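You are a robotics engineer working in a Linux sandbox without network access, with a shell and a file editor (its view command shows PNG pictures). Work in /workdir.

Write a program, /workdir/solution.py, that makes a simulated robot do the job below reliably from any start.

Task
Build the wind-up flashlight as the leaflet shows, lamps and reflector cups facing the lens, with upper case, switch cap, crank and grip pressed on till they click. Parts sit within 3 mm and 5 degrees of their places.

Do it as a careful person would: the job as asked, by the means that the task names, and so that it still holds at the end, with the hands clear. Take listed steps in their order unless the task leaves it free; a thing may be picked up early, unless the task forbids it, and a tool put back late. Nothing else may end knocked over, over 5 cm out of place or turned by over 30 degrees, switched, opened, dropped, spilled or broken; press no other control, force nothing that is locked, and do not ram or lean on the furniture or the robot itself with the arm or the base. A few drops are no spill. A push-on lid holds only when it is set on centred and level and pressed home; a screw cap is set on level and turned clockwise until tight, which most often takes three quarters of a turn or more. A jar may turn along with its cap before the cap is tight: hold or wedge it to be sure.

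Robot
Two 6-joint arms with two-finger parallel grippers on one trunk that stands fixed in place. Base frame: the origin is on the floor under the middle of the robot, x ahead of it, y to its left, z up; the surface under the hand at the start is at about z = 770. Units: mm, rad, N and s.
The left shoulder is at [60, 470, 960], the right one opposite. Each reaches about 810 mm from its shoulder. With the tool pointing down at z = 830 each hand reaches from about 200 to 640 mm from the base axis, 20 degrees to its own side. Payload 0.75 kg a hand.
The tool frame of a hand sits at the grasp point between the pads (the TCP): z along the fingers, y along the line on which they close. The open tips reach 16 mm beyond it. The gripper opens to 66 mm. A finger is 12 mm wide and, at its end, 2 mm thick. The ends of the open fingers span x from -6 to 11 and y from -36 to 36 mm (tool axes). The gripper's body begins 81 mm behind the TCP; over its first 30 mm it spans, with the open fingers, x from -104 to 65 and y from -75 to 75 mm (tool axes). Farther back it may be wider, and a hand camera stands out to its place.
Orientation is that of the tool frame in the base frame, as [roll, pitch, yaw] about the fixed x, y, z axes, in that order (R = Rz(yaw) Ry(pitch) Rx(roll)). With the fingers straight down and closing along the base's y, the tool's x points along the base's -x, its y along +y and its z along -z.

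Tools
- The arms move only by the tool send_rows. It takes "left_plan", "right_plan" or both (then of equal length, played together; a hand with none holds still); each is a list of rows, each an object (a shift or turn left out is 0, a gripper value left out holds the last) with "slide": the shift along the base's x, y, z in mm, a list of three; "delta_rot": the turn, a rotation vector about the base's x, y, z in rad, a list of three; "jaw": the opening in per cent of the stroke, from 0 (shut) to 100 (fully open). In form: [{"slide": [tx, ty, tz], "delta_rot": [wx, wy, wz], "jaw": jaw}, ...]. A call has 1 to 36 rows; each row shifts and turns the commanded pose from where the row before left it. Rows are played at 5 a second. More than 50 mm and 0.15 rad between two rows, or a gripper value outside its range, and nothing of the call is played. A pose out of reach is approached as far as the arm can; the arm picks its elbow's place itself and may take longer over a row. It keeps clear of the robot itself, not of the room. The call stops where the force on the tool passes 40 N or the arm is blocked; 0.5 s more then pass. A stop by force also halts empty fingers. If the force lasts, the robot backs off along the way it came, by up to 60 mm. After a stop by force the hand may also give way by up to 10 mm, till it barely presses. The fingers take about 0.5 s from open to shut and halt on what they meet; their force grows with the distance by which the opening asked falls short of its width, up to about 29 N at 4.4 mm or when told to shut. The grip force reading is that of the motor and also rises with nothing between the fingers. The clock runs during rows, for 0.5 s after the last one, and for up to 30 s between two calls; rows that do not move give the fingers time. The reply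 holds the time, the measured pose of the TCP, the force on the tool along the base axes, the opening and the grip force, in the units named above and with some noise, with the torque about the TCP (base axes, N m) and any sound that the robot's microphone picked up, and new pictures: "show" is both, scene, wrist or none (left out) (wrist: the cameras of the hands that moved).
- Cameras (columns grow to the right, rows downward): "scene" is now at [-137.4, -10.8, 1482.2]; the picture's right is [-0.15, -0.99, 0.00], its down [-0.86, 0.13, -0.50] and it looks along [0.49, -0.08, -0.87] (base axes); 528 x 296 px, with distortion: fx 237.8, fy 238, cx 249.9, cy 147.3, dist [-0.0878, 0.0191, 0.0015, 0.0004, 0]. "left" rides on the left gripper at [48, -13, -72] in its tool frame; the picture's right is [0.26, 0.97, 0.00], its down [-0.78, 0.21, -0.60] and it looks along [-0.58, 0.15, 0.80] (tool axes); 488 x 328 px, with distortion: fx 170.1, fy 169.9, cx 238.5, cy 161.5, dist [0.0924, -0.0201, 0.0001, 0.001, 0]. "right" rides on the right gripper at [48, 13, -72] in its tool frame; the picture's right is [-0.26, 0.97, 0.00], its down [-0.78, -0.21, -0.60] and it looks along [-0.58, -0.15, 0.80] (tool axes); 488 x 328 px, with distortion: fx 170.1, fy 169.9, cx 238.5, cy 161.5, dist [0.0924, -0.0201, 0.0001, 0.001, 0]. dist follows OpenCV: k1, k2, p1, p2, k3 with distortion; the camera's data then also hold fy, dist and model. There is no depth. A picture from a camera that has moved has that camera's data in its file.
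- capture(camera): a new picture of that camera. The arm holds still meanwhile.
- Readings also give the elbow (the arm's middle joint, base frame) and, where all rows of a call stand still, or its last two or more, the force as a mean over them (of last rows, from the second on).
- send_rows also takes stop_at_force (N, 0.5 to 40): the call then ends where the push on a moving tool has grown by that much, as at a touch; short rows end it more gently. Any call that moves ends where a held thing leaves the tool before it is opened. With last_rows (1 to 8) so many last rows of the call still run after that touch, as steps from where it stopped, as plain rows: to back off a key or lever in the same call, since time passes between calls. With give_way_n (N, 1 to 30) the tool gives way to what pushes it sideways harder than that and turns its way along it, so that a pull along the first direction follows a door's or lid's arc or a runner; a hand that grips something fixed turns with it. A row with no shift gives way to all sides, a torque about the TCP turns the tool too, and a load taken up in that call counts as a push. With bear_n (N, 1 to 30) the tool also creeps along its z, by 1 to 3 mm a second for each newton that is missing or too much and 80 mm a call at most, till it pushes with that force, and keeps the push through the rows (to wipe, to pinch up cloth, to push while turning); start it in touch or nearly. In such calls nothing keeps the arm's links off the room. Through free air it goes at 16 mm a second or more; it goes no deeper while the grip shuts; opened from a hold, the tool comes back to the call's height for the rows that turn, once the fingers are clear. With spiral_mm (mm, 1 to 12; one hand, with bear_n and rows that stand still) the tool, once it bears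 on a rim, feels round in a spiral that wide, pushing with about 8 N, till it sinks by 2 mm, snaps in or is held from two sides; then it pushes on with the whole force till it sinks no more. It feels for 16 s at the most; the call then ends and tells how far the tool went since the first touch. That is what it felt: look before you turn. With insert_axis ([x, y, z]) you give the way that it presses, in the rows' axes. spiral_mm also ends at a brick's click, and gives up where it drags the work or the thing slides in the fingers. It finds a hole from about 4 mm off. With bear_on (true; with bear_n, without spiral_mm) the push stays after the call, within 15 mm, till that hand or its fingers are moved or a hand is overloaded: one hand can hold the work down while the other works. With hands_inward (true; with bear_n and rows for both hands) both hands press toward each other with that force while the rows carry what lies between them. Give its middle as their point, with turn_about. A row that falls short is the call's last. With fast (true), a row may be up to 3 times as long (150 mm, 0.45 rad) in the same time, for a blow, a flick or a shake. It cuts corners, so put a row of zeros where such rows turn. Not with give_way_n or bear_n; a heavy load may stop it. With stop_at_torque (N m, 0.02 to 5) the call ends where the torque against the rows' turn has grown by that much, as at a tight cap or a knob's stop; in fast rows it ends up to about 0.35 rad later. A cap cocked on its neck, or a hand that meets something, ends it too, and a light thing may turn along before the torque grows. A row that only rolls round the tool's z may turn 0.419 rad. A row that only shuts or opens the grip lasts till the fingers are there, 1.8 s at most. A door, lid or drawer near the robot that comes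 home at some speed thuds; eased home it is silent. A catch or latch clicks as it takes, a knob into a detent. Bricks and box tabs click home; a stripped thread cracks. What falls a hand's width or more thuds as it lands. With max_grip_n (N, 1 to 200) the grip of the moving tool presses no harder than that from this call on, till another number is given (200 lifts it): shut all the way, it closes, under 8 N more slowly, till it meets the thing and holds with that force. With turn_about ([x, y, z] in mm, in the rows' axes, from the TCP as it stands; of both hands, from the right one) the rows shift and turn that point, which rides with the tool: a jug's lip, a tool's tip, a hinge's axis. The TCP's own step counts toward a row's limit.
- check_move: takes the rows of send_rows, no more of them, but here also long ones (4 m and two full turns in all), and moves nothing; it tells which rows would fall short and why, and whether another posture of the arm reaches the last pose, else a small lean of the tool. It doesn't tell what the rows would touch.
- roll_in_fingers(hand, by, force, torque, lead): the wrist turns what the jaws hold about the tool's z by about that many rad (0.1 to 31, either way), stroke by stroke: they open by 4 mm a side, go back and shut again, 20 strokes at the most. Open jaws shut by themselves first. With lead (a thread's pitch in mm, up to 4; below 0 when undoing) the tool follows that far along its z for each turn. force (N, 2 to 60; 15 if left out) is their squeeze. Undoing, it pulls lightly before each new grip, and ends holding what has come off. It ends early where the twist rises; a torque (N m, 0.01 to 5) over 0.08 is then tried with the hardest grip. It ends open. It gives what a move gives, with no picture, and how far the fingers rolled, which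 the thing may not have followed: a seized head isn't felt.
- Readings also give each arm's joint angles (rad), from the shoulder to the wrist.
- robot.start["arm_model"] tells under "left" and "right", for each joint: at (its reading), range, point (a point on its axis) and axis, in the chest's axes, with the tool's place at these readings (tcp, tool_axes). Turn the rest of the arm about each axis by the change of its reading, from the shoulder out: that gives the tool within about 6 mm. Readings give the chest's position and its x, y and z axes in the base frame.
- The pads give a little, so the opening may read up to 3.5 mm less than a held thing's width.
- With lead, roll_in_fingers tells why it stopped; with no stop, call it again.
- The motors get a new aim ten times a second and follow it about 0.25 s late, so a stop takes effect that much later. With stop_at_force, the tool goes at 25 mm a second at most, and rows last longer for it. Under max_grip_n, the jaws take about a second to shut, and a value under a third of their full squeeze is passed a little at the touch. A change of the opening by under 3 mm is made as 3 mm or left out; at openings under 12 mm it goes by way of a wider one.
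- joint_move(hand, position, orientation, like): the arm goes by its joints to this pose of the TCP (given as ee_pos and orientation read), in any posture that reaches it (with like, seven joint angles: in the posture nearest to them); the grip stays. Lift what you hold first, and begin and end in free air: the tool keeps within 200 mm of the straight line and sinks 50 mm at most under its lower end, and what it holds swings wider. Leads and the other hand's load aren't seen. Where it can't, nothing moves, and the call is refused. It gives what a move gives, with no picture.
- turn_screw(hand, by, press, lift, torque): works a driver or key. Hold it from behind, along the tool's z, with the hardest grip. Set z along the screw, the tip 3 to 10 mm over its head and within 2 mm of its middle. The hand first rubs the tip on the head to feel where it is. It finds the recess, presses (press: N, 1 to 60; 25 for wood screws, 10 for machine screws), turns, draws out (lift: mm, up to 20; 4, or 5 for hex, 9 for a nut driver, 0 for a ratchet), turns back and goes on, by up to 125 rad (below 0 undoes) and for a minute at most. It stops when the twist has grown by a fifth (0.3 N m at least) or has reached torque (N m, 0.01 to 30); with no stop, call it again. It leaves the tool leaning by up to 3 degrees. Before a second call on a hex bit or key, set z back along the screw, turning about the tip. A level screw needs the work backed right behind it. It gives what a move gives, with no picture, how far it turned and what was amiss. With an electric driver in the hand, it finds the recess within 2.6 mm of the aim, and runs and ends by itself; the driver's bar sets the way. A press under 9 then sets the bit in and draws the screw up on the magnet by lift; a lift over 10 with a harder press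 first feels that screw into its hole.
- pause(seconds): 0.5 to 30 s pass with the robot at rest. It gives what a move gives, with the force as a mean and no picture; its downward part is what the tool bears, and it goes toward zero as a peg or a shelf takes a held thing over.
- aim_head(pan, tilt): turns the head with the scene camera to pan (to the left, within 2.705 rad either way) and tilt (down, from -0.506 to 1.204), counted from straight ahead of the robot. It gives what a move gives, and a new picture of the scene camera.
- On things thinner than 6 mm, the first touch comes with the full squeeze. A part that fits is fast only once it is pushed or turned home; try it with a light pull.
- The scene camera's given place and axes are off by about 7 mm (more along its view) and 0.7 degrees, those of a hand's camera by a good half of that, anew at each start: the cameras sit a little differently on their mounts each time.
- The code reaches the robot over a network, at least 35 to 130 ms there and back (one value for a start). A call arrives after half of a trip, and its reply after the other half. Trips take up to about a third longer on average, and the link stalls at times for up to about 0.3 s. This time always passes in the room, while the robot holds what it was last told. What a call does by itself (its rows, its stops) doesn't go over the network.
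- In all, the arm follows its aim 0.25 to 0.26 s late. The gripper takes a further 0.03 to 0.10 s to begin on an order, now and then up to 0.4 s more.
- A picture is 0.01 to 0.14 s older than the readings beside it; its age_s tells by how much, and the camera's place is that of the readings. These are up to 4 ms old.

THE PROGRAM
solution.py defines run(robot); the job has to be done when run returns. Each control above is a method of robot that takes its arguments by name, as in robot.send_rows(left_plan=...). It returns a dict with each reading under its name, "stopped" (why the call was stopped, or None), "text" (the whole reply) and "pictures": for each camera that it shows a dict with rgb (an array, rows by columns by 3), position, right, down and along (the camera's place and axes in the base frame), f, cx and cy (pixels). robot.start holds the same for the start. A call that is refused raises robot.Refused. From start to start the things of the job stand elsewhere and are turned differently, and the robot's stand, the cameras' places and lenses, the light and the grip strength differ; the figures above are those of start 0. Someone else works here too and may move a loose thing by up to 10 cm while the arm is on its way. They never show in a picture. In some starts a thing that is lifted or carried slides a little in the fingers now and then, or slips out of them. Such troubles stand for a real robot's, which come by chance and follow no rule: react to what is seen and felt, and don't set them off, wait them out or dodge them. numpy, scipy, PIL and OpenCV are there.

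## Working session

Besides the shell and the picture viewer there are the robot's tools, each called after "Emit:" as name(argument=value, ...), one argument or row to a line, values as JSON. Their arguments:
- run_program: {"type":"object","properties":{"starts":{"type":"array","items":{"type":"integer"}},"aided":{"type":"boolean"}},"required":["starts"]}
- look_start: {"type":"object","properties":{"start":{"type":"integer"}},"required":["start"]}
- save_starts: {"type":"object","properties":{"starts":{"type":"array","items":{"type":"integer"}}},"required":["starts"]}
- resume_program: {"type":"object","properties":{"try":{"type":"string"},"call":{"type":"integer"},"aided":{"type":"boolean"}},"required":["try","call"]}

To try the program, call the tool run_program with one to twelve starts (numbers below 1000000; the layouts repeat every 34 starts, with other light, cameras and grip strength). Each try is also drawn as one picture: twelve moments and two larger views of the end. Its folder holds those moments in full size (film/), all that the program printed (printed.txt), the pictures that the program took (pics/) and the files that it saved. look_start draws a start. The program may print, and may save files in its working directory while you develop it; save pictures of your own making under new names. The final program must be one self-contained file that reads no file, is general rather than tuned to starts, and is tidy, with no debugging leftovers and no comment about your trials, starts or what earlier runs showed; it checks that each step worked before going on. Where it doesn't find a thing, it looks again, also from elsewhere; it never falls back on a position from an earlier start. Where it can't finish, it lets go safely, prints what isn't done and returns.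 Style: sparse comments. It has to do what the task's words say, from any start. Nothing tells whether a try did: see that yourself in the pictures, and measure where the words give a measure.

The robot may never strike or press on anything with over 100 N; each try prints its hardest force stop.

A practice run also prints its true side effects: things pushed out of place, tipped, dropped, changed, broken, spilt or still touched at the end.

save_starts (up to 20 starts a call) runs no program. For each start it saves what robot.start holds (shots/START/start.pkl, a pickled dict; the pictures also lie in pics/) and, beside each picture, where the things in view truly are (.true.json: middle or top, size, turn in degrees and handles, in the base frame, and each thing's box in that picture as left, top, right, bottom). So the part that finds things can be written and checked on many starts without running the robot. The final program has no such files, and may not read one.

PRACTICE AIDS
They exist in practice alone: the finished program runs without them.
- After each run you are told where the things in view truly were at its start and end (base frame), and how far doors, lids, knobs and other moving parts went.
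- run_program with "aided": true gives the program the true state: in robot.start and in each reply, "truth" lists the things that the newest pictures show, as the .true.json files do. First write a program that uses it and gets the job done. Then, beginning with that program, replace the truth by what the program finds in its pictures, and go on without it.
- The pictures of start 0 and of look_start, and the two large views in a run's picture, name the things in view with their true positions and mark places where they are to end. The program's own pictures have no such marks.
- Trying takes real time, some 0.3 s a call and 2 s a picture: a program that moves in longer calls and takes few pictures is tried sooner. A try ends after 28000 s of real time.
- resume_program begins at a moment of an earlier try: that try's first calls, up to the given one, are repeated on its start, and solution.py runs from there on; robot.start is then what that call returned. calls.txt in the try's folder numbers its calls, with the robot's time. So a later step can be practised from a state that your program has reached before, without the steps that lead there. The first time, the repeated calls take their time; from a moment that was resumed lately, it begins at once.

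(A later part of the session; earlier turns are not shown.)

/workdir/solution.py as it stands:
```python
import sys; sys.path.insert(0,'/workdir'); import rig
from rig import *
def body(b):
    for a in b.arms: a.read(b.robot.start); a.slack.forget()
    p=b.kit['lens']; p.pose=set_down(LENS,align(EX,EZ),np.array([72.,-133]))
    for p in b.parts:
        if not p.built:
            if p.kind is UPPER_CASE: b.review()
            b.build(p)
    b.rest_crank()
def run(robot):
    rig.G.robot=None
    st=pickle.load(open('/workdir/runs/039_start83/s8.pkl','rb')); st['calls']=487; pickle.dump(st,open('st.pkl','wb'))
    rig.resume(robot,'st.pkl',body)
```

View /workdir/runs/040_start83/film.png

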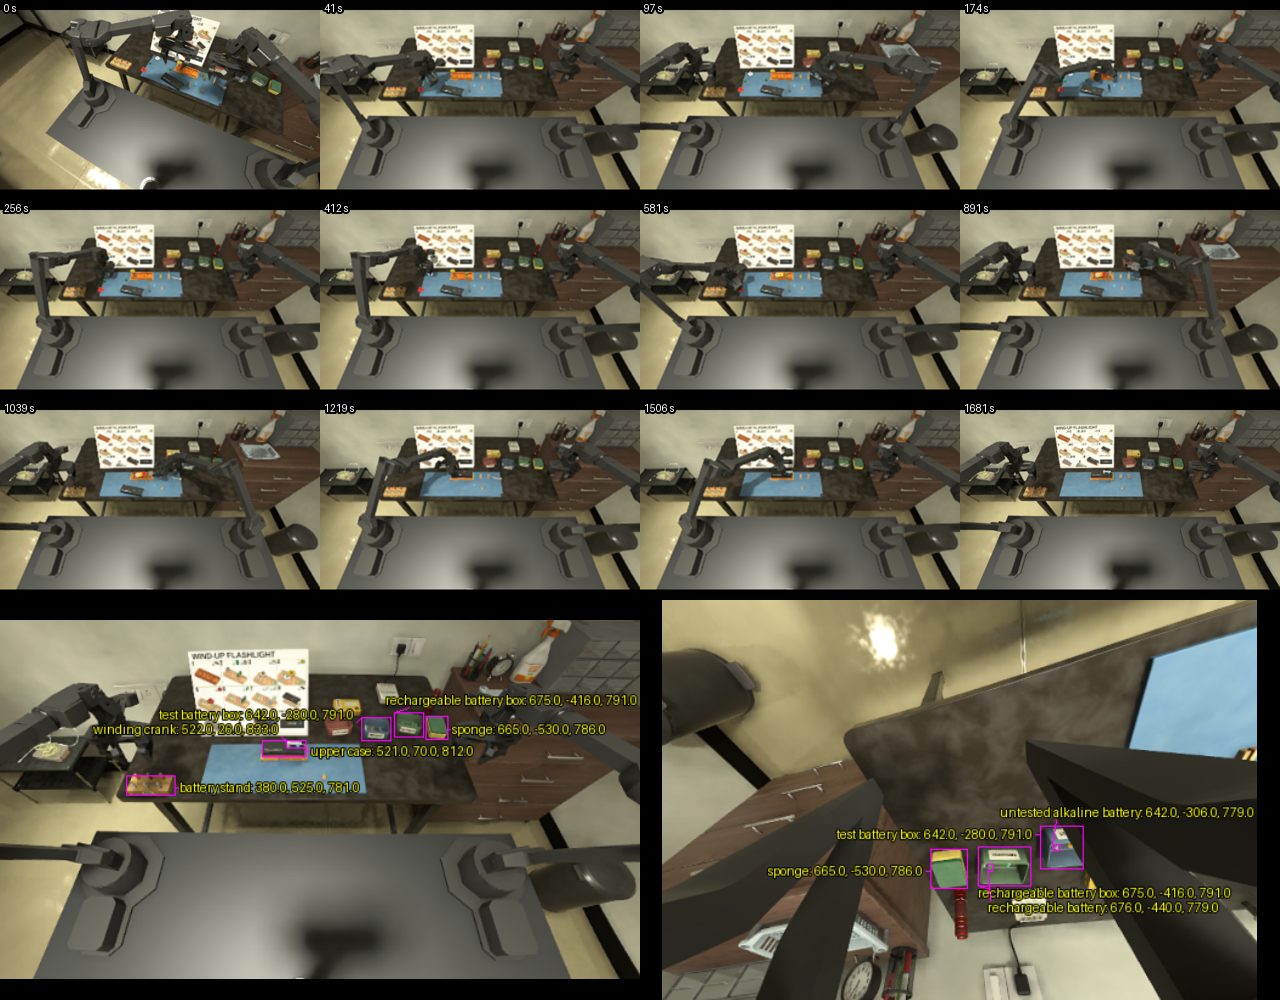

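```bash
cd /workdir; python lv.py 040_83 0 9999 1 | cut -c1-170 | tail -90
```

```text
684 < descend True
685 l push 54.3,1.4,45.7 z 45.7|7 45.6|10 45.4|13 45.2|18 44.4|20 44.5|14 44.6|9 44.7|8 45.0|-1 > 53.1,0.2 w12.5 heard: snap
693 < push True
694 l grip 54.0,1.5,45.6 z 45.6|0 > 54.0,1.5 w16.5
704 ~ refit_host upper case sup 0.18/0.18 n1037 at 0.3,0.2,33.0 t0.1
704 ~ track switch cap sup 0.42/0.15 n112 at 52.3,0.1,44.0 t0.5  TRUE 53.0,1.0,45.0 t0
704 ~ track switch cap sup 0.43/0.15 n146 at 52.2,0.0,44.4 t0.5  TRUE 53.0,1.0,45.0 t0
704 < track True switch cap@52.3,0.1,44.0 t1 TRUE 53.0,1.0,45.0 t0 mis 0.1,0.0,0.6
704 ==== DONE switch cap@52.3,0.1,44.0 t1 TRUE 53.0,1.0,45.0 t0 mis 0.1,0.0,0.6
704 SAVED s11 704
704 ==== BUILD crank robot time 1352 real 1073 cpu 46 MB 252
712 ~ locate crank sup 0.43/0.24 n588 at 249.8,-23.3,8.2 t90
712 ~ inspect crank sup 0.42/0.24 n590 at 249.8,-23.3,8.4 t88.9  TRUE 251.0,-23.0,7.0 t90
712 < inspect True crank@249.8,-23.3,8.2 t90 TRUE 251.0,-23.0,7.0 t90
712 > grasp right crank@249.8,-23.3,8.2 t90 T(-52.5,12.1,28.6 l53) 4.00 0.00
715 ~ grasp crank sup 0.48/0.24 n212 at 250.0,-23.0,8.2 t89.5  TRUE 251.0,-23.0,7.0 t90
717 ~ grasp crank sup 0.53/0.24 n236 at 250.0,-22.9,8.2 t89.2  TRUE 251.0,-23.0,7.0 t90
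719 r lower 221.3,-18.1,18.2 z 18.2|1 15.7|1 13.1|2 10.6|1 8.6|2 8.3|2 4.8|1 > 221.4,-18.5 w9.5
728 r grip 221.0,-18.0,6.6 z 6.6|-0 > 221.0,-18.0 w4.4
731 > put_down right T(-27.8,-107.0,1.4 l9)
734 ~ in_hand crank sup 0.40/0.24 n234 at -3.2,-105.8,36.7 t9.7  TRUE -2.0,-104.0,37.0 t10
734 ~ in_hand crank sup 0.42/0.24 n233 at -3.2,-105.6,36.7 t9.9  TRUE -2.0,-104.0,37.0 t10
736 ~ in_hand crank sup 0.34/0.24 n233 at -2.7,-107.6,18.5 t9.3  TRUE -1.0,-106.0,18.0 t10
736 ~ in_hand crank sup 0.34/0.24 n233 at -2.7,-107.6,18.5 t9.3  TRUE -1.0,-106.0,18.0 t10
737 r lower 26.5,-106.8,18.7 z 18.7|1 17.8|2 14.7|2 12.3|2 12.3|2 12.3|6 > 26.7,-106.2 w4.4
743 r ease 26.6,-106.2,12.3 z 12.3|3 > 26.6,-106.2 w4.4
744 r grip 25.5,-106.3,12.0 z 12.0|1 > 25.5,-106.3 w11.4
754 ~ locate crank sup 0.36/0.24 n615 at -2.4,-106.1,8.4 t8
754 ~ inspect crank sup 0.34/0.24 n611 at -2.3,-106.4,8.9 t7.6  TRUE -1.0,-105.0,9.0 t9
754 < inspect True crank@-2.4,-106.1,8.4 t8 TRUE -1.0,-105.0,9.0 t9
754 > grasp left crank@-2.4,-106.1,8.4 t8 T(4.3,1.4,21.2 l23) 17.60 0.00
758 ~ grasp crank sup 0.54/0.24 n121 at -2.2,-106.2,8.4 t8.4  TRUE -1.0,-105.0,9.0 t9
762 ~ grasp crank sup 0.57/0.24 n122 at -2.2,-106.2,8.4 t8.3  TRUE -1.0,-105.0,9.0 t9
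764 l lower -25.9,-107.4,16.0 z 16.0|0 14.1|2 11.9|2 9.3|3 7.4|1 > -25.8,-105.4 w23.9
770 l grip -25.8,-105.4,7.6 z 7.6|0 > -25.8,-105.4 w16.5
775 ~ in_hand crank sup 0.32/0.24 n79 at 43.0,0.8,86.5 t1.0  TRUE 44.0,1.0,85.0 t4
775 ~ in_hand crank sup 0.45/0.24 n78 at 42.6,0.3,86.0 t2.9  TRUE 44.0,1.0,85.0 t4
775 ~ refit_host upper case sup 0.17/0.18 n274 at 0.4,0.6,32.8 t0.0
777 ~ in_hand crank sup 0.38/0.24 n78 at 43.4,-0.4,70.5 t1.0  TRUE 44.0,0.0,69.0 t3
777 ~ in_hand crank sup 0.43/0.24 n77 at 43.2,-0.5,70.0 t2.3  TRUE 44.0,0.0,69.0 t3
777 ~ refit_host upper case sup 0.14/0.18 n260 at 0.5,0.6,32.8 t0.0
777 > descend left 4.5,-0.1,21.6 18.9,0.4,42.8 0.00
783 l lower 20.1,1.2,58.6 z 58.6|0 56.6|1 54.6|1 53.6|2 51.1|5 51.0|7 > 21.8,2.3 w16.5
788 < descend True
789 l push 21.7,2.4,51.0 z 51.0|7 50.0|10 50.1|5 > 20.6,1.8 w16.5 heard: snap
791 < push True
792 l ease 20.5,1.6,50.2 z 50.2|5 50.2|4 > 20.5,1.6 w16.5
794 l grip 19.3,0.2,48.3 z 48.3|1 > 19.3,0.2 w20.5
804 ~ refit_host upper case sup 0.25/0.18 n795 at 0.4,0.6,33.0 t0.1
804 ~ track crank sup 0.36/0.24 n611 at 43.5,0.2,52.9 t1.5  TRUE 44.0,1.0,54.0 t2
804 ~ track crank sup 0.37/0.24 n610 at 43.5,0.2,52.9 t2.0  TRUE 44.0,1.0,54.0 t2
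804 < track True crank@43.5,0.2,52.9 t1 TRUE 44.0,1.0,54.0 t2 mis 0.3,-1.0,2.4
804 ==== DONE crank@43.5,0.2,52.9 t1 TRUE 44.0,1.0,54.0 t2 mis 0.3,-1.0,2.4
804 SAVED s12 804
804 ==== BUILD grip robot time 1528 real 1257 cpu 65 MB 252
811 ~ locate grip sup 0.33/0.18 n196 at 268.3,-167.8,7.8 t91
811 ~ inspect grip sup 0.30/0.18 n197 at 268.4,-167.7,8.0 t89.8  TRUE 269.0,-167.0,7.0 t90
811 ~ right_way_round grip sup 0.33/0.18 n195 at 268.3,-167.8,7.8 t91 margin 1.12
818 ~ right_way_round grip sup 0.29/0.18 n426 at 268.3,-167.8,7.5 t89 margin 1.12
818 < inspect True grip@268.3,-167.8,7.5 t89 TRUE 269.0,-167.0,7.0 t90
818 > grasp right grip@268.3,-167.8,7.5 t89 T(10.6,0.0,17.1 l53) 14.60 0.00
821 ~ grasp grip sup 0.33/0.18 n97 at 268.5,-168.2,7.5 t88.6  TRUE 269.0,-167.0,7.0 t90
823 ~ grasp grip sup 0.31/0.18 n77 at 268.6,-168.1,7.6 t88.6  TRUE 269.0,-167.0,7.0 t90
825 r lower 269.0,-166.4,14.3 z 14.3|2 12.9|2 10.5|2 8.9|1 6.0|2 > 269.1,-166.4 w20.3
833 r grip 268.5,-167.1,4.1 z 4.1|1 > 268.5,-167.1 w13.9
838 ~ in_hand grip sup 0.31/0.18 n49 at 73.1,0.1,98.3 t1.6  TRUE 74.0,1.0,97.0 t1
838 ~ in_hand grip sup 0.41/0.18 n47 at 72.8,0.1,97.7 t1.4  TRUE 74.0,1.0,97.0 t1
838 ~ refit_host upper case sup 0.38/0.18 n209 at -0.0,0.3,32.8 t0.1
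838 ~ refit_host crank sup 0.52/0.24 n141 at 42.7,-0.4,53.0 t1.4
840 ~ in_hand grip sup 0.28/0.18 n50 at 70.8,-3.0,79.8 t1.0  TRUE 72.0,-2.0,79.0 t1
840 ~ in_hand grip sup 0.39/0.18 n47 at 70.6,-3.0,79.4 t1.9  TRUE 72.0,-2.0,79.0 t1
840 ~ refit_host upper case sup 0.44/0.18 n223 at -0.5,0.3,32.9 t0.1
840 ~ refit_host crank sup 0.50/0.24 n149 at 42.3,-0.4,53.0 t1.3
840 > descend right -7.8,-0.0,18.1 70.5,-1.8,55.3 -0.00
844 r lower 68.5,-2.4,70.3 z 70.3|2 67.7|1 65.8|2 65.7|3 65.7|4 65.6|7 > 66.7,-0.5 w13.9
849 < descend True
850 r push 66.7,-0.3,65.1 z 65.1|8 63.2|14 63.7|4 > 67.7,1.6 w13.9 heard: snap
852 < push True
853 r grip 67.8,1.7,63.8 z 63.8|-0 > 67.8,1.7 w17.9
864 ~ refit_host upper case sup 0.26/0.18 n882 at -0.8,0.5,33.0 t0.0
864 ~ refit_host crank sup 0.57/0.24 n428 at 42.5,0.7,53.2 t1.3
864 ~ track grip sup 0.22/0.18 n182 at 70.2,-0.6,65.0 t0.7  TRUE 71.0,1.0,64.0 t2
864 ~ track grip sup 0.34/0.18 n177 at 70.7,0.5,64.2 t0.8  TRUE 71.0,1.0,64.0 t2
864 < track True grip@70.7,0.5,64.2 t1 TRUE 71.0,1.0,64.0 t2 mis 0.2,-0.2,0.5
864 ==== DONE grip@70.7,0.5,64.2 t1 TRUE 71.0,1.0,64.0 t2 mis 0.2,-0.2,0.5
864 SAVED s13 864
864 > rest_crank
870 ~ refit_host upper case sup 0.27/0.18 n904 at -0.6,0.6,32.9 t0.1
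870 ~ rest_crank crank sup 0.41/0.24 n604 at 42.9,0.9,53.3 t1.5  TRUE 44.0,2.0,54.0 t2
870 > withdraw
```

```bash
cd /workdir; cp -r src src_041; printf "import sys; sys.path.insert(0,'/workdir'); import rig\ndef run(robot): rig.start(robot)\n" > solution.py; free -m
```

```text
               total        used        free      shared  buff/cache   available
Mem:            3984         355        3626          13         249        3629
Swap:              0           0           0
```

Emit:
run_program(
  starts=[103,106,107,108,112,113,115,118,119,120],
  aided=true,
)

```text
start 103: the program ran to its end; ended at 2369 s after 1342 calls; force stops 0; side effects: none; picture: runs/041_start103/film.png
truly, at the start (base frame, mm): dynamo middle [507.0, 132.0, 791.0], turned -157.0 degrees; storage cell middle [535.0, 302.0, 780.0], turned 138.0 degrees; storage cell middle [426.0, 240.0, 789.0], turned -132.0 degrees; small gear middle [462.0, 337.0, 779.0], turned -23.0 degrees; middle gear middle [527.0, 217.0, 783.0], turned 122.0 degrees; drive gear middle [316.0, 226.0, 792.0], turned 171.0 degrees; lamp board middle [470.0, -115.0, 794.0], turned -90.0 degrees; triple reflector middle [347.0, -228.0, 794.0], turned 143.0 degrees; front lens middle [470.0, -175.0, 794.0], turned -90.0 degrees; upper case middle [345.0, 72.0, 792.0], turned 108.0 degrees; switch cap middle [420.0, -273.0, 774.0], turned 116.0 degrees; winding crank middle [371.0, -132.0, 786.0], turned -141.0 degrees; crank grip middle [546.0, -36.0, 779.0], turned -5.0 degrees; assembly board middle [410.0, 20.0, 779.0], turned -90.0 degrees; lower case middle [470.0, 20.0, 796.0], turned -90.0 degrees; flat battery box middle [608.0, -185.0, 791.0], turned -81.0 degrees
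truly, at the end (base frame, mm): triple reflector middle [471.0, -40.0, 798.0], turned -90.0 degrees; front lens middle [471.0, -50.0, 798.0], turned -90.0 degrees; upper case middle [471.0, 21.0, 812.0], turned -90.0 degrees; winding crank middle [474.0, -23.0, 833.0], turned 93.0 degrees; crank grip middle [477.0, -50.0, 843.0], turned -83.0 degrees; new white battery middle [312.0, 430.0, 798.0], turned 147.0 degrees; new white battery middle [312.0, 475.0, 798.0], turned 147.0 degrees; dead battery middle [348.0, 430.0, 798.0], turned 147.0 degrees; dead battery middle [348.0, 475.0, 798.0], turned 147.0 degrees; new white battery middle [312.0, 520.0, 798.0], turned 147.0 degrees; battery stand middle [330.0, 475.0, 781.0], turned -90.0 degrees; dead battery middle [348.0, 520.0, 798.0], turned 147.0 degrees; untested alkaline battery middle [592.0, -356.0, 779.0], turned 17.0 degrees; test battery box middle [592.0, -330.0, 791.0], turned -95.0 degrees; untested alkaline battery middle [589.0, -317.0, 779.0], turned 157.0 degrees; rechargeable battery box middle [625.0, -466.0, 791.0], turned -104.0 degrees
upper case: the upper case does not find its seat
upper case: the upper case does not find its seat
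grip: the place cannot be seen
grip: the place cannot be seen
grip: the place cannot be seen
grip: the place cannot be seen
The flashlight is built.
dyna:49 firs:49 seco:47 smal:50 midd:55 driv:57 lamp:50 refl:55 lens:57 uppe:585 swit:55 cran:96 grip:75 calls 1342 real 2931 cpu 226

start 106: the program ran to its end; ended at 2491 s after 1437 calls; force stops 1, the hardest at 41 N; side effects: none; picture: runs/041_start106/film.png
truly, at the start (base frame, mm): dynamo middle [261.0, -120.0, 791.0], turned 149.0 degrees; storage cell middle [269.0, 132.0, 789.0], turned -135.0 degrees; storage cell middle [453.0, 299.0, 789.0], turned 163.0 degrees; small gear middle [391.0, 241.0, 788.0], turned -73.0 degrees; middle gear middle [486.0, 157.0, 781.0], turned 17.0 degrees; drive gear middle [324.0, 157.0, 792.0], turned -25.0 degrees; lamp board middle [420.0, -115.0, 794.0], turned -90.0 degrees; triple reflector middle [364.0, -150.0, 794.0], turned -16.0 degrees; front lens middle [420.0, -175.0, 794.0], turned -90.0 degrees; upper case middle [310.0, 20.0, 792.0], turned -90.0 degrees; switch cap middle [419.0, -226.0, 783.0], turned -145.0 degrees; winding crank middle [344.0, -268.0, 783.0], turned -79.0 degrees; crank grip middle [325.0, -80.0, 786.0], turned 43.0 degrees; assembly board middle [360.0, 20.0, 779.0], turned -90.0 degrees; lower case middle [420.0, 20.0, 796.0], turned -90.0 degrees; flat battery box middle [558.0, -185.0, 791.0], turned -81.0 degrees
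truly, at the end (base frame, mm): dynamo middle [417.0, 72.0, 795.0], turned -70.0 degrees; small gear middle [417.0, 52.0, 805.0], turned -78.0 degrees; upper case middle [416.0, -17.0, 812.0], turned 91.0 degrees; winding crank middle [343.0, -269.0, 783.0], turned -76.0 degrees; crank grip middle [324.0, -80.0, 786.0], turned -16.0 degrees; dead battery middle [298.0, 430.0, 798.0], turned 147.0 degrees; new white battery middle [262.0, 430.0, 798.0], turned 147.0 degrees; dead battery middle [298.0, 475.0, 798.0], turned 147.0 degrees; new white battery middle [262.0, 475.0, 798.0], turned 147.0 degrees; dead battery middle [298.0, 520.0, 798.0], turned 147.0 degrees; new white battery middle [262.0, 520.0, 798.0], turned 147.0 degrees; battery stand middle [280.0, 475.0, 781.0], turned -90.0 degrees; untested alkaline battery middle [542.0, -356.0, 779.0], turned 17.0 degrees; test battery box middle [542.0, -330.0, 791.0], turned -95.0 degrees; untested alkaline battery middle [539.0, -317.0, 779.0], turned 157.0 degrees; rechargeable battery middle [561.0, -499.0, 779.0], turned -14.0 degrees
Stopped: the upper case does not go into its place. Not mounted: upper case, switch cap, crank, grip
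dyna:61 firs:55 seco:48 smal:47 midd:47 driv:58 lamp:49 refl:55 lens:49 calls 1437 real 3314 cpu 287

start 107: the program ran to its end; ended at 1664 s after 821 calls; force stops 0; side effects: none; picture: runs/041_start107/film.png
truly, at the start (base frame, mm): dynamo middle [296.0, 77.0, 791.0], turned 65.0 degrees; storage cell middle [256.0, -48.0, 789.0], turned 39.0 degrees; storage cell middle [408.0, 295.0, 780.0], turned 170.0 degrees; small gear middle [373.0, 116.0, 788.0], turned -169.0 degrees; middle gear middle [352.0, 232.0, 786.0], turned -155.0 degrees; drive gear middle [469.0, 111.0, 792.0], turned 12.0 degrees; lamp board middle [420.0, -165.0, 794.0], turned -90.0 degrees; triple reflector middle [260.0, -130.0, 794.0], turned -76.0 degrees; front lens middle [420.0, -225.0, 794.0], turned -90.0 degrees; upper case middle [310.0, -30.0, 792.0], turned -90.0 degrees; winding crank middle [338.0, -227.0, 786.0], turned -59.0 degrees; crank grip middle [413.0, -285.0, 786.0], turned -144.0 degrees; assembly board middle [360.0, -30.0, 779.0], turned -90.0 degrees; lower case middle [420.0, -30.0, 796.0], turned -90.0 degrees; flashlight leaflet middle [616.0, 113.0, 903.0], turned -93.0 degrees; flat battery box middle [558.0, -235.0, 791.0], turned -81.0 degrees
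truly, at the end (base frame, mm): dynamo middle [421.0, 24.0, 795.0], turned 75.0 degrees; storage cell middle [436.0, -62.0, 793.0], turned 22.0 degrees; small gear middle [421.0, 3.0, 805.0], turned -159.0 degrees; middle gear middle [421.0, -20.0, 808.0], turned -63.0 degrees; drive gear middle [421.0, -47.0, 818.0], turned -12.0 degrees; lamp board middle [421.0, -79.0, 798.0], turned -90.0 degrees; triple reflector middle [422.0, -89.0, 798.0], turned -90.0 degrees; front lens middle [420.0, -99.0, 798.0], turned -90.0 degrees; upper case middle [421.0, -29.0, 812.0], turned -90.0 degrees; winding crank middle [424.0, -72.0, 832.0], turned 97.0 degrees; crank grip middle [428.0, -99.0, 843.0], turned 150.0 degrees; dead battery middle [298.0, 425.0, 798.0], turned 147.0 degrees; dead battery middle [298.0, 470.0, 798.0], turned 147.0 degrees; new white battery middle [262.0, 425.0, 798.0], turned 147.0 degrees; new white battery middle [262.0, 470.0, 798.0], turned 147.0 degrees; dead battery middle [298.0, 380.0, 798.0], turned 147.0 degrees
The flashlight is built.
dyna:48 firs:46 seco:45 smal:53 midd:53 driv:58 lamp:58 refl:91 lens:46 uppe:70 swit:49 cran:89 grip:54 calls 821 real 1950 cpu 205

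start 108: the program ran to its end; ended at 1996 s after 962 calls; force stops 0; side effects: none; picture: runs/041_start108/film.png
truly, at the start (base frame, mm): dynamo middle [346.0, 172.0, 791.0], turned -82.0 degrees; storage cell middle [519.0, 170.0, 789.0], turned 142.0 degrees; storage cell middle [486.0, 233.0, 780.0], turned -155.0 degrees; small gear middle [418.0, 110.0, 788.0], turned -35.0 degrees; middle gear middle [531.0, 73.0, 782.0], turned -19.0 degrees; drive gear middle [350.0, 103.0, 792.0], turned -99.0 degrees; lamp board middle [470.0, -215.0, 794.0], turned -90.0 degrees; triple reflector middle [423.0, -373.0, 791.0], turned -31.0 degrees; front lens middle [470.0, -275.0, 794.0], turned -90.0 degrees; upper case middle [360.0, -80.0, 792.0], turned -90.0 degrees; switch cap middle [358.0, -347.0, 783.0], turned -100.0 degrees; winding crank middle [335.0, -281.0, 786.0], turned 146.0 degrees; crank grip middle [482.0, -189.0, 786.0], turned -76.0 degrees; assembly board middle [410.0, -80.0, 779.0], turned -90.0 degrees; lower case middle [470.0, -80.0, 796.0], turned -90.0 degrees; new white battery middle [312.0, 330.0, 798.0], turned 147.0 degrees
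truly, at the end (base frame, mm): dynamo middle [470.0, -28.0, 795.0], turned 77.0 degrees; storage cell middle [485.0, -114.0, 793.0], turned 55.0 degrees; small gear middle [470.0, -48.0, 805.0], turned -145.0 degrees; middle gear middle [470.0, -72.0, 808.0], turned -65.0 degrees; drive gear middle [471.0, -98.0, 818.0], turned -134.0 degrees; lamp board middle [471.0, -130.0, 798.0], turned -90.0 degrees; triple reflector middle [471.0, -141.0, 798.0], turned -90.0 degrees; front lens middle [471.0, -151.0, 798.0], turned -89.0 degrees; upper case middle [471.0, -80.0, 812.0], turned -89.0 degrees; switch cap middle [472.0, -132.0, 824.0], turned -77.0 degrees; winding crank middle [473.0, -123.0, 833.0], turned 96.0 degrees; battery stand middle [330.0, 375.0, 781.0], turned -90.0 degrees; test battery box middle [592.0, -430.0, 791.0], turned -95.0 degrees; untested alkaline battery middle [589.0, -417.0, 779.0], turned 157.0 degrees; untested alkaline battery middle [592.0, -456.0, 779.0], turned 17.0 degrees; untested alkaline battery middle [600.0, -395.0, 779.0], turned -3.0 degrees
truly, parts that move: test key slides from 0 (shut) to 2 (open) mm: -0 at the start, -0 to -0 on the way, -0 at the end
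The flashlight is built.
dyna:48 firs:90 seco:88 smal:51 midd:52 driv:58 lamp:44 refl:99 lens:50 uppe:69 swit:53 cran:94 grip:104 calls 962 real 2265 cpu 265

start 112: the program ran to its end; ended at 1653 s after 823 calls; force stops 0; side effects: none; picture: runs/041_start112/film.png
truly, at the start (base frame, mm): dynamo middle [583.0, 163.0, 782.0], turned 20.0 degrees; storage cell middle [335.0, 19.0, 777.0], turned -89.0 degrees; storage cell middle [522.0, 136.0, 789.0], turned 101.0 degrees; small gear middle [534.0, 302.0, 779.0], turned 85.0 degrees; middle gear middle [385.0, 216.0, 786.0], turned -78.0 degrees; drive gear middle [495.0, 89.0, 792.0], turned 90.0 degrees; lamp board middle [520.0, -165.0, 794.0], turned -90.0 degrees; triple reflector middle [456.0, -181.0, 794.0], turned 114.0 degrees; front lens middle [520.0, -225.0, 794.0], turned -90.0 degrees; upper case middle [410.0, -30.0, 792.0], turned -90.0 degrees; switch cap middle [579.0, -244.0, 774.0], turned -102.0 degrees; winding crank middle [451.0, -305.0, 786.0], turned -172.0 degrees; crank grip middle [373.0, -331.0, 777.0], turned -115.0 degrees; assembly board middle [460.0, -30.0, 779.0], turned -90.0 degrees; new white battery middle [362.0, 380.0, 798.0], turned 147.0 degrees; dead battery middle [398.0, 380.0, 798.0], turned 147.0 degrees
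truly, at the end (base frame, mm): dynamo middle [519.0, 22.0, 795.0], turned -4.0 degrees; storage cell middle [504.0, -64.0, 793.0], turned 57.0 degrees; storage cell middle [535.0, -64.0, 793.0], turned 55.0 degrees; small gear middle [519.0, 2.0, 805.0], turned -45.0 degrees; middle gear middle [519.0, -22.0, 808.0], turned 155.0 degrees; drive gear middle [520.0, -48.0, 818.0], turned 148.0 degrees; lamp board middle [519.0, -80.0, 798.0], turned -91.0 degrees; triple reflector middle [519.0, -90.0, 798.0], turned -90.0 degrees; front lens middle [519.0, -101.0, 798.0], turned -90.0 degrees; upper case middle [519.0, -30.0, 812.0], turned -90.0 degrees; winding crank middle [521.0, -73.0, 833.0], turned 92.0 degrees; crank grip middle [522.0, -101.0, 843.0], turned 90.0 degrees; battery stand middle [380.0, 425.0, 781.0], turned -90.0 degrees; test battery box middle [642.0, -380.0, 791.0], turned -95.0 degrees; untested alkaline battery middle [650.0, -345.0, 779.0], turned -3.0 degrees; rechargeable battery box middle [675.0, -516.0, 791.0], turned -104.0 degrees
truly, parts that move: test key slides from 0 (shut) to 2 (open) mm: -0 at the start, -0 to -0 on the way, -0 at the end
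The flashlight is built.
dyna:47 firs:85 seco:51 smal:48 midd:56 driv:55 lamp:54 refl:48 lens:50 uppe:60 swit:57 cran:91 grip:57 calls 823 real 1872 cpu 193

start 113: the program ran to its end; ended at 2226 s after 1138 calls; force stops 0; side effects: none; picture: runs/041_start113/film.png
truly, at the start (base frame, mm): dynamo middle [371.0, 104.0, 791.0], turned -142.0 degrees; storage cell middle [392.0, 184.0, 789.0], turned -54.0 degrees; storage cell middle [499.0, 226.0, 789.0], turned 93.0 degrees; small gear middle [427.0, 232.0, 788.0], turned -150.0 degrees; middle gear middle [296.0, 158.0, 784.0], turned 122.0 degrees; drive gear middle [452.0, 111.0, 792.0], turned 74.0 degrees; lamp board middle [470.0, -165.0, 794.0], turned -90.0 degrees; triple reflector middle [492.0, -267.0, 794.0], turned -68.0 degrees; front lens middle [470.0, -225.0, 794.0], turned -90.0 degrees; upper case middle [308.0, -32.0, 791.0], turned -90.0 degrees; switch cap middle [393.0, -188.0, 783.0], turned -84.0 degrees; winding crank middle [322.0, -324.0, 782.0], turned 92.0 degrees; crank grip middle [526.0, -328.0, 777.0], turned -65.0 degrees; assembly board middle [410.0, -30.0, 779.0], turned -90.0 degrees; lower case middle [470.0, -30.0, 796.0], turned -90.0 degrees; flashlight leaflet middle [654.0, 64.0, 903.0], turned -92.0 degrees
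truly, at the end (base frame, mm): dynamo middle [470.0, 21.0, 795.0], turned -137.0 degrees; storage cell middle [455.0, -64.0, 793.0], turned -123.0 degrees; storage cell middle [485.0, -65.0, 793.0], turned 8.0 degrees; small gear middle [470.0, 1.0, 805.0], turned 141.0 degrees; middle gear middle [470.0, -23.0, 808.0], turned -114.0 degrees; drive gear middle [470.0, -49.0, 818.0], turned -16.0 degrees; lamp board middle [469.0, -80.0, 798.0], turned -91.0 degrees; triple reflector middle [469.0, -91.0, 798.0], turned -90.0 degrees; front lens middle [469.0, -101.0, 798.0], turned 90.0 degrees; upper case middle [470.0, -31.0, 812.0], turned -90.0 degrees; switch cap middle [352.0, -252.0, 783.0], turned -91.0 degrees; winding crank middle [321.0, -325.0, 782.0], turned 93.0 degrees; crank grip middle [526.0, -328.0, 777.0], turned -65.0 degrees; new white battery middle [312.0, 425.0, 798.0], turned 147.0 degrees; dead battery middle [348.0, 425.0, 798.0], turned 147.0 degrees; new white battery middle [312.0, 380.0, 798.0], turned 147.0 degrees
lens: the lens does not find its seat
switch cap: the fingers are blocked
switch cap: the fingers are blocked
switch cap: the fingers are blocked
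switch cap: the fingers are blocked
switch cap: the fingers are blocked
switch cap: the fingers are blocked
switch cap: the fingers are blocked
switch cap: the fingers are blocked
switch cap: the fingers are blocked
switch cap: the fingers are blocked
switch cap: the fingers are blocked
switch cap: the fingers are blocked
switch cap: the fingers are blocked
switch cap: the fingers are blocked
switch cap: the fingers are blocked
switch cap: the fingers are blocked
Stopped: the switch cap does not go into its place. Not mounted: switch cap, crank, grip
dyna:52 firs:45 seco:90 smal:50 midd:54 driv:69 lamp:70 refl:54 lens:155 uppe:64 calls 1138 real 2652 cpu 249

start 115: the program ran to its end; ended at 2276 s after 1388 calls; force stops 0; side effects: none; picture: runs/041_start115/film.png
truly, at the start (base frame, mm): dynamo middle [310.0, 189.0, 791.0], turned -107.0 degrees; storage cell middle [483.0, 177.0, 789.0], turned 175.0 degrees; storage cell middle [425.0, 382.0, 780.0], turned 134.0 degrees; small gear middle [459.0, 340.0, 788.0], turned 174.0 degrees; middle gear middle [322.0, -103.0, 786.0], turned 38.0 degrees; drive gear middle [358.0, 225.0, 792.0], turned 83.0 degrees; lamp board middle [470.0, -65.0, 794.0], turned -90.0 degrees; triple reflector middle [467.0, -228.0, 791.0], turned 22.0 degrees; front lens middle [470.0, -125.0, 794.0], turned -90.0 degrees; upper case middle [346.0, 40.0, 792.0], turned 93.0 degrees; switch cap middle [533.0, -131.0, 774.0], turned -83.0 degrees; winding crank middle [385.0, -87.0, 786.0], turned 93.0 degrees; crank grip middle [320.0, -162.0, 786.0], turned 46.0 degrees; assembly board middle [410.0, 70.0, 779.0], turned -90.0 degrees; lower case middle [470.0, 70.0, 796.0], turned -90.0 degrees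; flat battery box middle [608.0, -135.0, 791.0], turned -81.0 degrees
truly, at the end (base frame, mm): upper case middle [471.0, 71.0, 812.0], turned -90.0 degrees; switch cap middle [471.0, 19.0, 824.0], turned -31.0 degrees; winding crank middle [471.0, 27.0, 833.0], turned 91.0 degrees; crank grip middle [472.0, -1.0, 843.0], turned -68.0 degrees; new white battery middle [312.0, 480.0, 798.0], turned 147.0 degrees; dead battery middle [348.0, 480.0, 798.0], turned 147.0 degrees; new white battery middle [312.0, 525.0, 798.0], turned 147.0 degrees; dead battery middle [348.0, 525.0, 798.0], turned 147.0 degrees; battery stand middle [330.0, 525.0, 781.0], turned -90.0 degrees; new white battery middle [312.0, 570.0, 798.0], turned 147.0 degrees; dead battery middle [348.0, 570.0, 798.0], turned 147.0 degrees; untested alkaline battery middle [592.0, -306.0, 779.0], turned 17.0 degrees; rechargeable battery box middle [625.0, -416.0, 791.0], turned -104.0 degrees; sponge middle [615.0, -530.0, 786.0]; rechargeable battery middle [626.0, -440.0, 779.0], turned 168.0 degrees; test battery box middle [592.0, -280.0, 791.0], turned -95.0 degrees
truly, parts that move: test key slides from 0 (shut) to 2 (open) mm: -0 at the start, -0 to -0 on the way, -0 at the end
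upper case: the upper case does not find its seat
upper case: the upper case does not find its seat
The flashlight is built.
dyna:51 firs:47 seco:45 smal:47 midd:50 driv:53 lamp:64 refl:97 lens:58 uppe:561 swit:60 cran:130 grip:64 calls 1388 real 2799 cpu 248

start 118: the program ran to its end; ended at 2373 s after 1425 calls; force stops 0; side effects: none; picture: runs/041_start118/film.png
truly, at the start (base frame, mm): dynamo middle [517.0, 136.0, 791.0], turned -155.0 degrees; storage cell middle [443.0, 86.0, 789.0], turned -98.0 degrees; storage cell middle [415.0, 304.0, 780.0], turned -147.0 degrees; small gear middle [431.0, 163.0, 788.0], turned -42.0 degrees; middle gear middle [347.0, 121.0, 786.0], turned 2.0 degrees; drive gear middle [319.0, 222.0, 792.0], turned 36.0 degrees; lamp board middle [470.0, -165.0, 794.0], turned -90.0 degrees; triple reflector middle [380.0, -335.0, 781.0], turned -32.0 degrees; front lens middle [470.0, -225.0, 794.0], turned -90.0 degrees; upper case middle [360.0, -30.0, 792.0], turned -90.0 degrees; switch cap middle [415.0, -159.0, 783.0], turned 147.0 degrees; winding crank middle [351.0, -162.0, 786.0], turned 13.0 degrees; crank grip middle [380.0, -270.0, 786.0], turned 17.0 degrees; assembly board middle [410.0, -30.0, 779.0], turned -90.0 degrees; lower case middle [470.0, -30.0, 796.0], turned -90.0 degrees; new white battery middle [312.0, 380.0, 798.0], turned 147.0 degrees
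truly, at the end (base frame, mm): drive gear middle [470.0, -48.0, 818.0], turned 172.0 degrees; triple reflector middle [472.0, -90.0, 798.0], turned -90.0 degrees; front lens middle [472.0, -100.0, 799.0], turned 91.0 degrees; upper case middle [470.0, -29.0, 812.0], turned -88.0 degrees; switch cap middle [472.0, -81.0, 824.0], turned 150.0 degrees; winding crank middle [471.0, -73.0, 833.0], turned 92.0 degrees; crank grip middle [472.0, -100.0, 843.0], turned 131.0 degrees; new white battery middle [312.0, 425.0, 798.0], turned 147.0 degrees; dead battery middle [348.0, 425.0, 798.0], turned 147.0 degrees; new white battery middle [312.0, 470.0, 798.0], turned 147.0 degrees; new white battery middle [312.0, 380.0, 798.0], turned 147.0 degrees; dead battery middle [348.0, 470.0, 798.0], turned 147.0 degrees; battery stand middle [330.0, 425.0, 781.0], turned -90.0 degrees; untested alkaline battery middle [592.0, -406.0, 779.0], turned 17.0 degrees; test battery box middle [592.0, -380.0, 791.0], turned -95.0 degrees; untested alkaline battery middle [589.0, -367.0, 779.0], turned 157.0 degrees
upper case: the upper case does not find its seat
upper case: the upper case does not find its seat
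The flashlight is built.
dyna:49 firs:52 seco:46 smal:55 midd:46 driv:64 lamp:53 refl:92 lens:48 uppe:654 swit:53 cran:97 grip:54 calls 1425 real 2917 cpu 219

start 119: the program ran to its end; ended at 3717 s after 1662 calls; force stops 2, the hardest at 47 N; side effects: none; picture: runs/041_start119/film.png
truly, at the start (base frame, mm): dynamo middle [337.0, 272.0, 791.0], turned 162.0 degrees; storage cell middle [420.0, 114.0, 789.0], turned 89.0 degrees; storage cell middle [419.0, 315.0, 789.0], turned 151.0 degrees; small gear middle [442.0, 257.0, 788.0], turned -90.0 degrees; middle gear middle [327.0, 213.0, 786.0], turned -154.0 degrees; drive gear middle [294.0, 336.0, 790.0], turned -122.0 degrees; lamp board middle [470.0, -65.0, 794.0], turned -90.0 degrees; triple reflector middle [543.0, -183.0, 776.0], turned 170.0 degrees; front lens middle [470.0, -125.0, 794.0], turned -90.0 degrees; upper case middle [335.0, 88.0, 792.0], turned 88.0 degrees; switch cap middle [472.0, -181.0, 783.0], turned 39.0 degrees; winding crank middle [343.0, -65.0, 786.0], turned -149.0 degrees; crank grip middle [535.0, -71.0, 777.0], turned 102.0 degrees; assembly board middle [410.0, 70.0, 779.0], turned -90.0 degrees; lower case middle [470.0, 70.0, 796.0], turned -90.0 degrees; flashlight leaflet middle [647.0, 248.0, 903.0], turned -92.0 degrees
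truly, at the end (base frame, mm): triple reflector middle [405.0, -143.0, 798.0], turned -91.0 degrees; front lens middle [404.0, -153.0, 798.0], turned -91.0 degrees; upper case middle [406.0, -83.0, 812.0], turned -91.0 degrees; switch cap middle [405.0, -135.0, 824.0], turned 118.0 degrees; winding crank middle [395.0, -126.0, 831.0], turned 65.0 degrees; crank grip middle [491.0, 47.0, 786.0], turned 148.0 degrees; battery stand middle [330.0, 525.0, 781.0], turned -90.0 degrees; untested alkaline battery middle [592.0, -306.0, 779.0], turned 17.0 degrees; rechargeable battery box middle [625.0, -416.0, 791.0], turned -104.0 degrees; test battery box middle [592.0, -280.0, 791.0], turned -95.0 degrees; rechargeable battery middle [626.0, -440.0, 779.0], turned 168.0 degrees; untested alkaline battery middle [589.0, -267.0, 779.0], turned 157.0 degrees; sponge middle [615.0, -530.0, 786.0]; flashlight leaflet middle [647.0, 248.0, 903.0], turned -92.0 degrees; lower case middle [406.0, -83.0, 796.0], turned -91.0 degrees; assembly board middle [412.0, 70.0, 779.0], turned -90.0 degrees
truly, parts that move: test key slides from 0 (shut) to 2 (open) mm: -0 at the start, -0 to -0 on the way, -0 at the end
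switch cap: the switch cap is not in the fingers as it should be
switch cap: the switch cap is not in the fingers as it should be
switch cap: the switch cap is not in the fingers as it should be
switch cap: the switch cap is not in the fingers as it should be
grip: the grip is not in the fingers as it should be
grip: the grip is not in the fingers as it should be
grip: the grip is not in the fingers as it should be
grip: the grip is not in the fingers as it should be
grip: stopped in row 19 (right hand): the force on the tool passed its limit at 47 N (the readings a
grip: stopped in row 8 (right hand): the force on the tool passed its limit at 43 N (the readings ar
Stopped: the grip was not found. Not mounted: grip
dyna:50 firs:42 seco:47 smal:46 midd:57 driv:55 lamp:126 refl:96 lens:56 uppe:87 swit:354 cran:96 calls 1662 real 3667 cpu 436

start 120: the program ran to its end; ended at 2021 s after 797 calls; force stops 0; side effects: none; picture: runs/041_start120/film.png
truly, at the start (base frame, mm): dynamo middle [535.0, 31.0, 782.0], turned -156.0 degrees; storage cell middle [392.0, 163.0, 789.0], turned 134.0 degrees; storage cell middle [503.0, 205.0, 789.0], turned 177.0 degrees; small gear middle [497.0, 164.0, 788.0], turned -29.0 degrees; middle gear middle [401.0, 103.0, 786.0], turned -168.0 degrees; drive gear middle [307.0, 93.0, 792.0], turned -55.0 degrees; lamp board middle [470.0, -165.0, 794.0], turned -90.0 degrees; triple reflector middle [405.0, -213.0, 794.0], turned -3.0 degrees; front lens middle [470.0, -225.0, 794.0], turned -90.0 degrees; upper case middle [360.0, -30.0, 792.0], turned -90.0 degrees; switch cap middle [311.0, -27.0, 783.0], turned 92.0 degrees; winding crank middle [342.0, -291.0, 786.0], turned -112.0 degrees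; crank grip middle [314.0, -173.0, 786.0], turned 0.0 degrees; assembly board middle [410.0, -30.0, 779.0], turned -90.0 degrees; lower case middle [470.0, -30.0, 796.0], turned -90.0 degrees; new white battery middle [312.0, 380.0, 798.0], turned 147.0 degrees
truly, at the end (base frame, mm): dynamo middle [470.0, 22.0, 795.0], turned -179.0 degrees; storage cell middle [455.0, -64.0, 793.0], turned 53.0 degrees; storage cell middle [486.0, -64.0, 793.0], turned 93.0 degrees; small gear middle [471.0, 2.0, 805.0], turned -13.0 degrees; middle gear middle [470.0, -22.0, 808.0], turned 136.0 degrees; drive gear middle [471.0, -47.0, 818.0], turned 40.0 degrees; lamp board middle [470.0, -80.0, 798.0], turned -91.0 degrees; triple reflector middle [471.0, -90.0, 798.0], turned -90.0 degrees; front lens middle [470.0, -101.0, 798.0], turned -90.0 degrees; upper case middle [403.0, 123.0, 790.0], turned -99.0 degrees; switch cap middle [311.0, -27.0, 783.0], turned 92.0 degrees; winding crank middle [342.0, -292.0, 786.0], turned -111.0 degrees; crank grip middle [314.0, -172.0, 786.0], turned 88.0 degrees; battery stand middle [330.0, 425.0, 781.0], turned -90.0 degrees; untested alkaline battery middle [592.0, -406.0, 779.0], turned 17.0 degrees; test battery box middle [592.0, -380.0, 791.0], turned -95.0 degrees
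truly, parts that move: test key slides from 0 (shut) to 2 (open) mm: -0 at the start, -0 to -0 on the way, -0 at the end
upper case: the upper case cannot be grasped
upper case: the upper case cannot be grasped
upper case: the upper case cannot be grasped
upper case: the upper case cannot be grasped
upper case: the upper case cannot be grasped
upper case: the upper case cannot be grasped
upper case: the upper case cannot be grasped
upper case: the upper case cannot be grasped
upper case: the upper case cannot be grasped
upper case: the upper case cannot be grasped
upper case: the upper case cannot be grasped
upper case: the upper case cannot be grasped
upper case: the upper case cannot be grasped
upper case: the upper case cannot be grasped
upper case: the upper case cannot be grasped
upper case: the upper case cannot be grasped
Stopped: the upper case does not go into its place. Not mounted: upper case, switch cap, crank, grip
dyna:141 firs:46 seco:75 smal:46 midd:48 driv:86 lamp:58 refl:48 lens:46 calls 797 real 2158 cpu 337
```

```bash
cd /workdir; cat lv.py; grep -n "====" runs/041_start103/log.txt | cut -c1-150 | tail -9; grep -n "====" runs/041_start106/log.txt | cut -c1-150| tail -3
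```

```text
import sys,re
run=sys.argv[1]; a=int(sys.argv[2]); b=int(sys.argv[3]); lev=int(sys.argv[4]) if len(sys.argv)>4 else 1
import glob
fn=glob.glob('/workdir/runs/%s/log.txt'%run.replace('_','_start'))[0]
last=None; buf=[]
def flush():
    global buf,last
    if buf:
        n=buf[0][0]; 
        if lev>=2: print(n,last,' '.join('%s|%s'%(p,F) for _,p,w,F,t in buf),'w'+buf[-1][2],*[x[4] for x in buf if x[4]])
        elif lev==1 and (last[2:] not in('travel','shot','line','rise','lead_to','settle') or any(x[4] for x in buf)): print(n,last,buf[0][1],'z',' '.join('%s|%s'%(p.split(',')[2],F.split(',')[2]) for _,p,w,F,t in buf),'>',','.join(buf[-1][1].split(',')[:2]),'w'+buf[-1][2],*[x[4] for x in buf if x[4]])
        elif any(x[4] for x in buf): print(n,last,*[x[4] for x in buf if x[4]])
    buf=[]; last=None
for l in open(fn):
    m=re.match(r'\s*(\d+) (.*)',l.rstrip())
    if not m or not a<=int(m[1])<=b: continue
    n,s=m[1],m[2].strip()
    k=re.match(r'\. (\w \w*) \d+ pad (\S+) w(\S+) F(\S+)\s*(.*)',s)
    if k:
        if k[1]!=last: flush()
        last=k[1]; buf.append((n,k[2],k[3],k[4],re.sub(r'stops so far.*? N( \| )?','',k[5]).strip()[:150])); continue
    if lev<3 and re.match(r'> (lower|in_hand|close_views|carry|let_go|push|track|inspect|feel)|< (carry|seek|move|in_hand)',s): continue
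    if lev<2 and re.match(r'~ (refit_host lower|take_stock|place_view|find)|> (seek|move|insert)|< lower',s): continue
    if lev<1 and s[0]=='~': continue
    flush()
    print(n,re.sub(r' d \S+| y-?\d+\.0','',s)[:170] if lev<3 else s)
flush()
1082: 510 ==== DONE lens@70.3,1.0,19.1 t0 TRUE 70.0,2.0,19.0 t0 y-90.0 mis 0.7,-0.0,0.4
1151: 523 ==== BUILD upper case robot time 1103 real 1293 cpu 127 MB 341
2003:1108 ==== DONE upper case@-0.6,0.8,33.3 t0 TRUE -1.0,1.0,33.0 t0 y-90.0 mis 0.1,0.3,0.1
2005:1108 ==== BUILD switch cap robot time 1852 real 2435 cpu 185 MB 341
2111:1163 ==== DONE switch cap@51.7,0.3,44.8 t0 TRUE 52.0,1.0,45.0 t0 y70.0 mis 0.5,0.5,0.4
2113:1163 ==== BUILD crank robot time 1958 real 2552 cpu 192 MB 341
2292:1259 ==== DONE crank@43.2,1.1,53.2 t1 TRUE 43.0,2.0,54.0 t2 y90.0 mis 0.7,-1.2,1.3
2294:1259 ==== BUILD grip robot time 2134 real 2726 cpu 206 MB 341
2475:1334 ==== DONE grip@70.7,6.1,64.2 t3 TRUE 70.0,7.0,64.0 t4 y-83.0 mis 0.6,0.1,1.6
985: 460 ==== BUILD lens robot time 873 real 1088 cpu 119 MB 342
1086: 509 ==== DONE lens@70.7,-0.1,19.8 t0 TRUE 70.0,0.0,19.0 t0 y-90.0 mis 0.6,0.7,0.2
1156: 523 ==== BUILD upper case robot time 1022 real 1265 cpu 136 MB 342
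```

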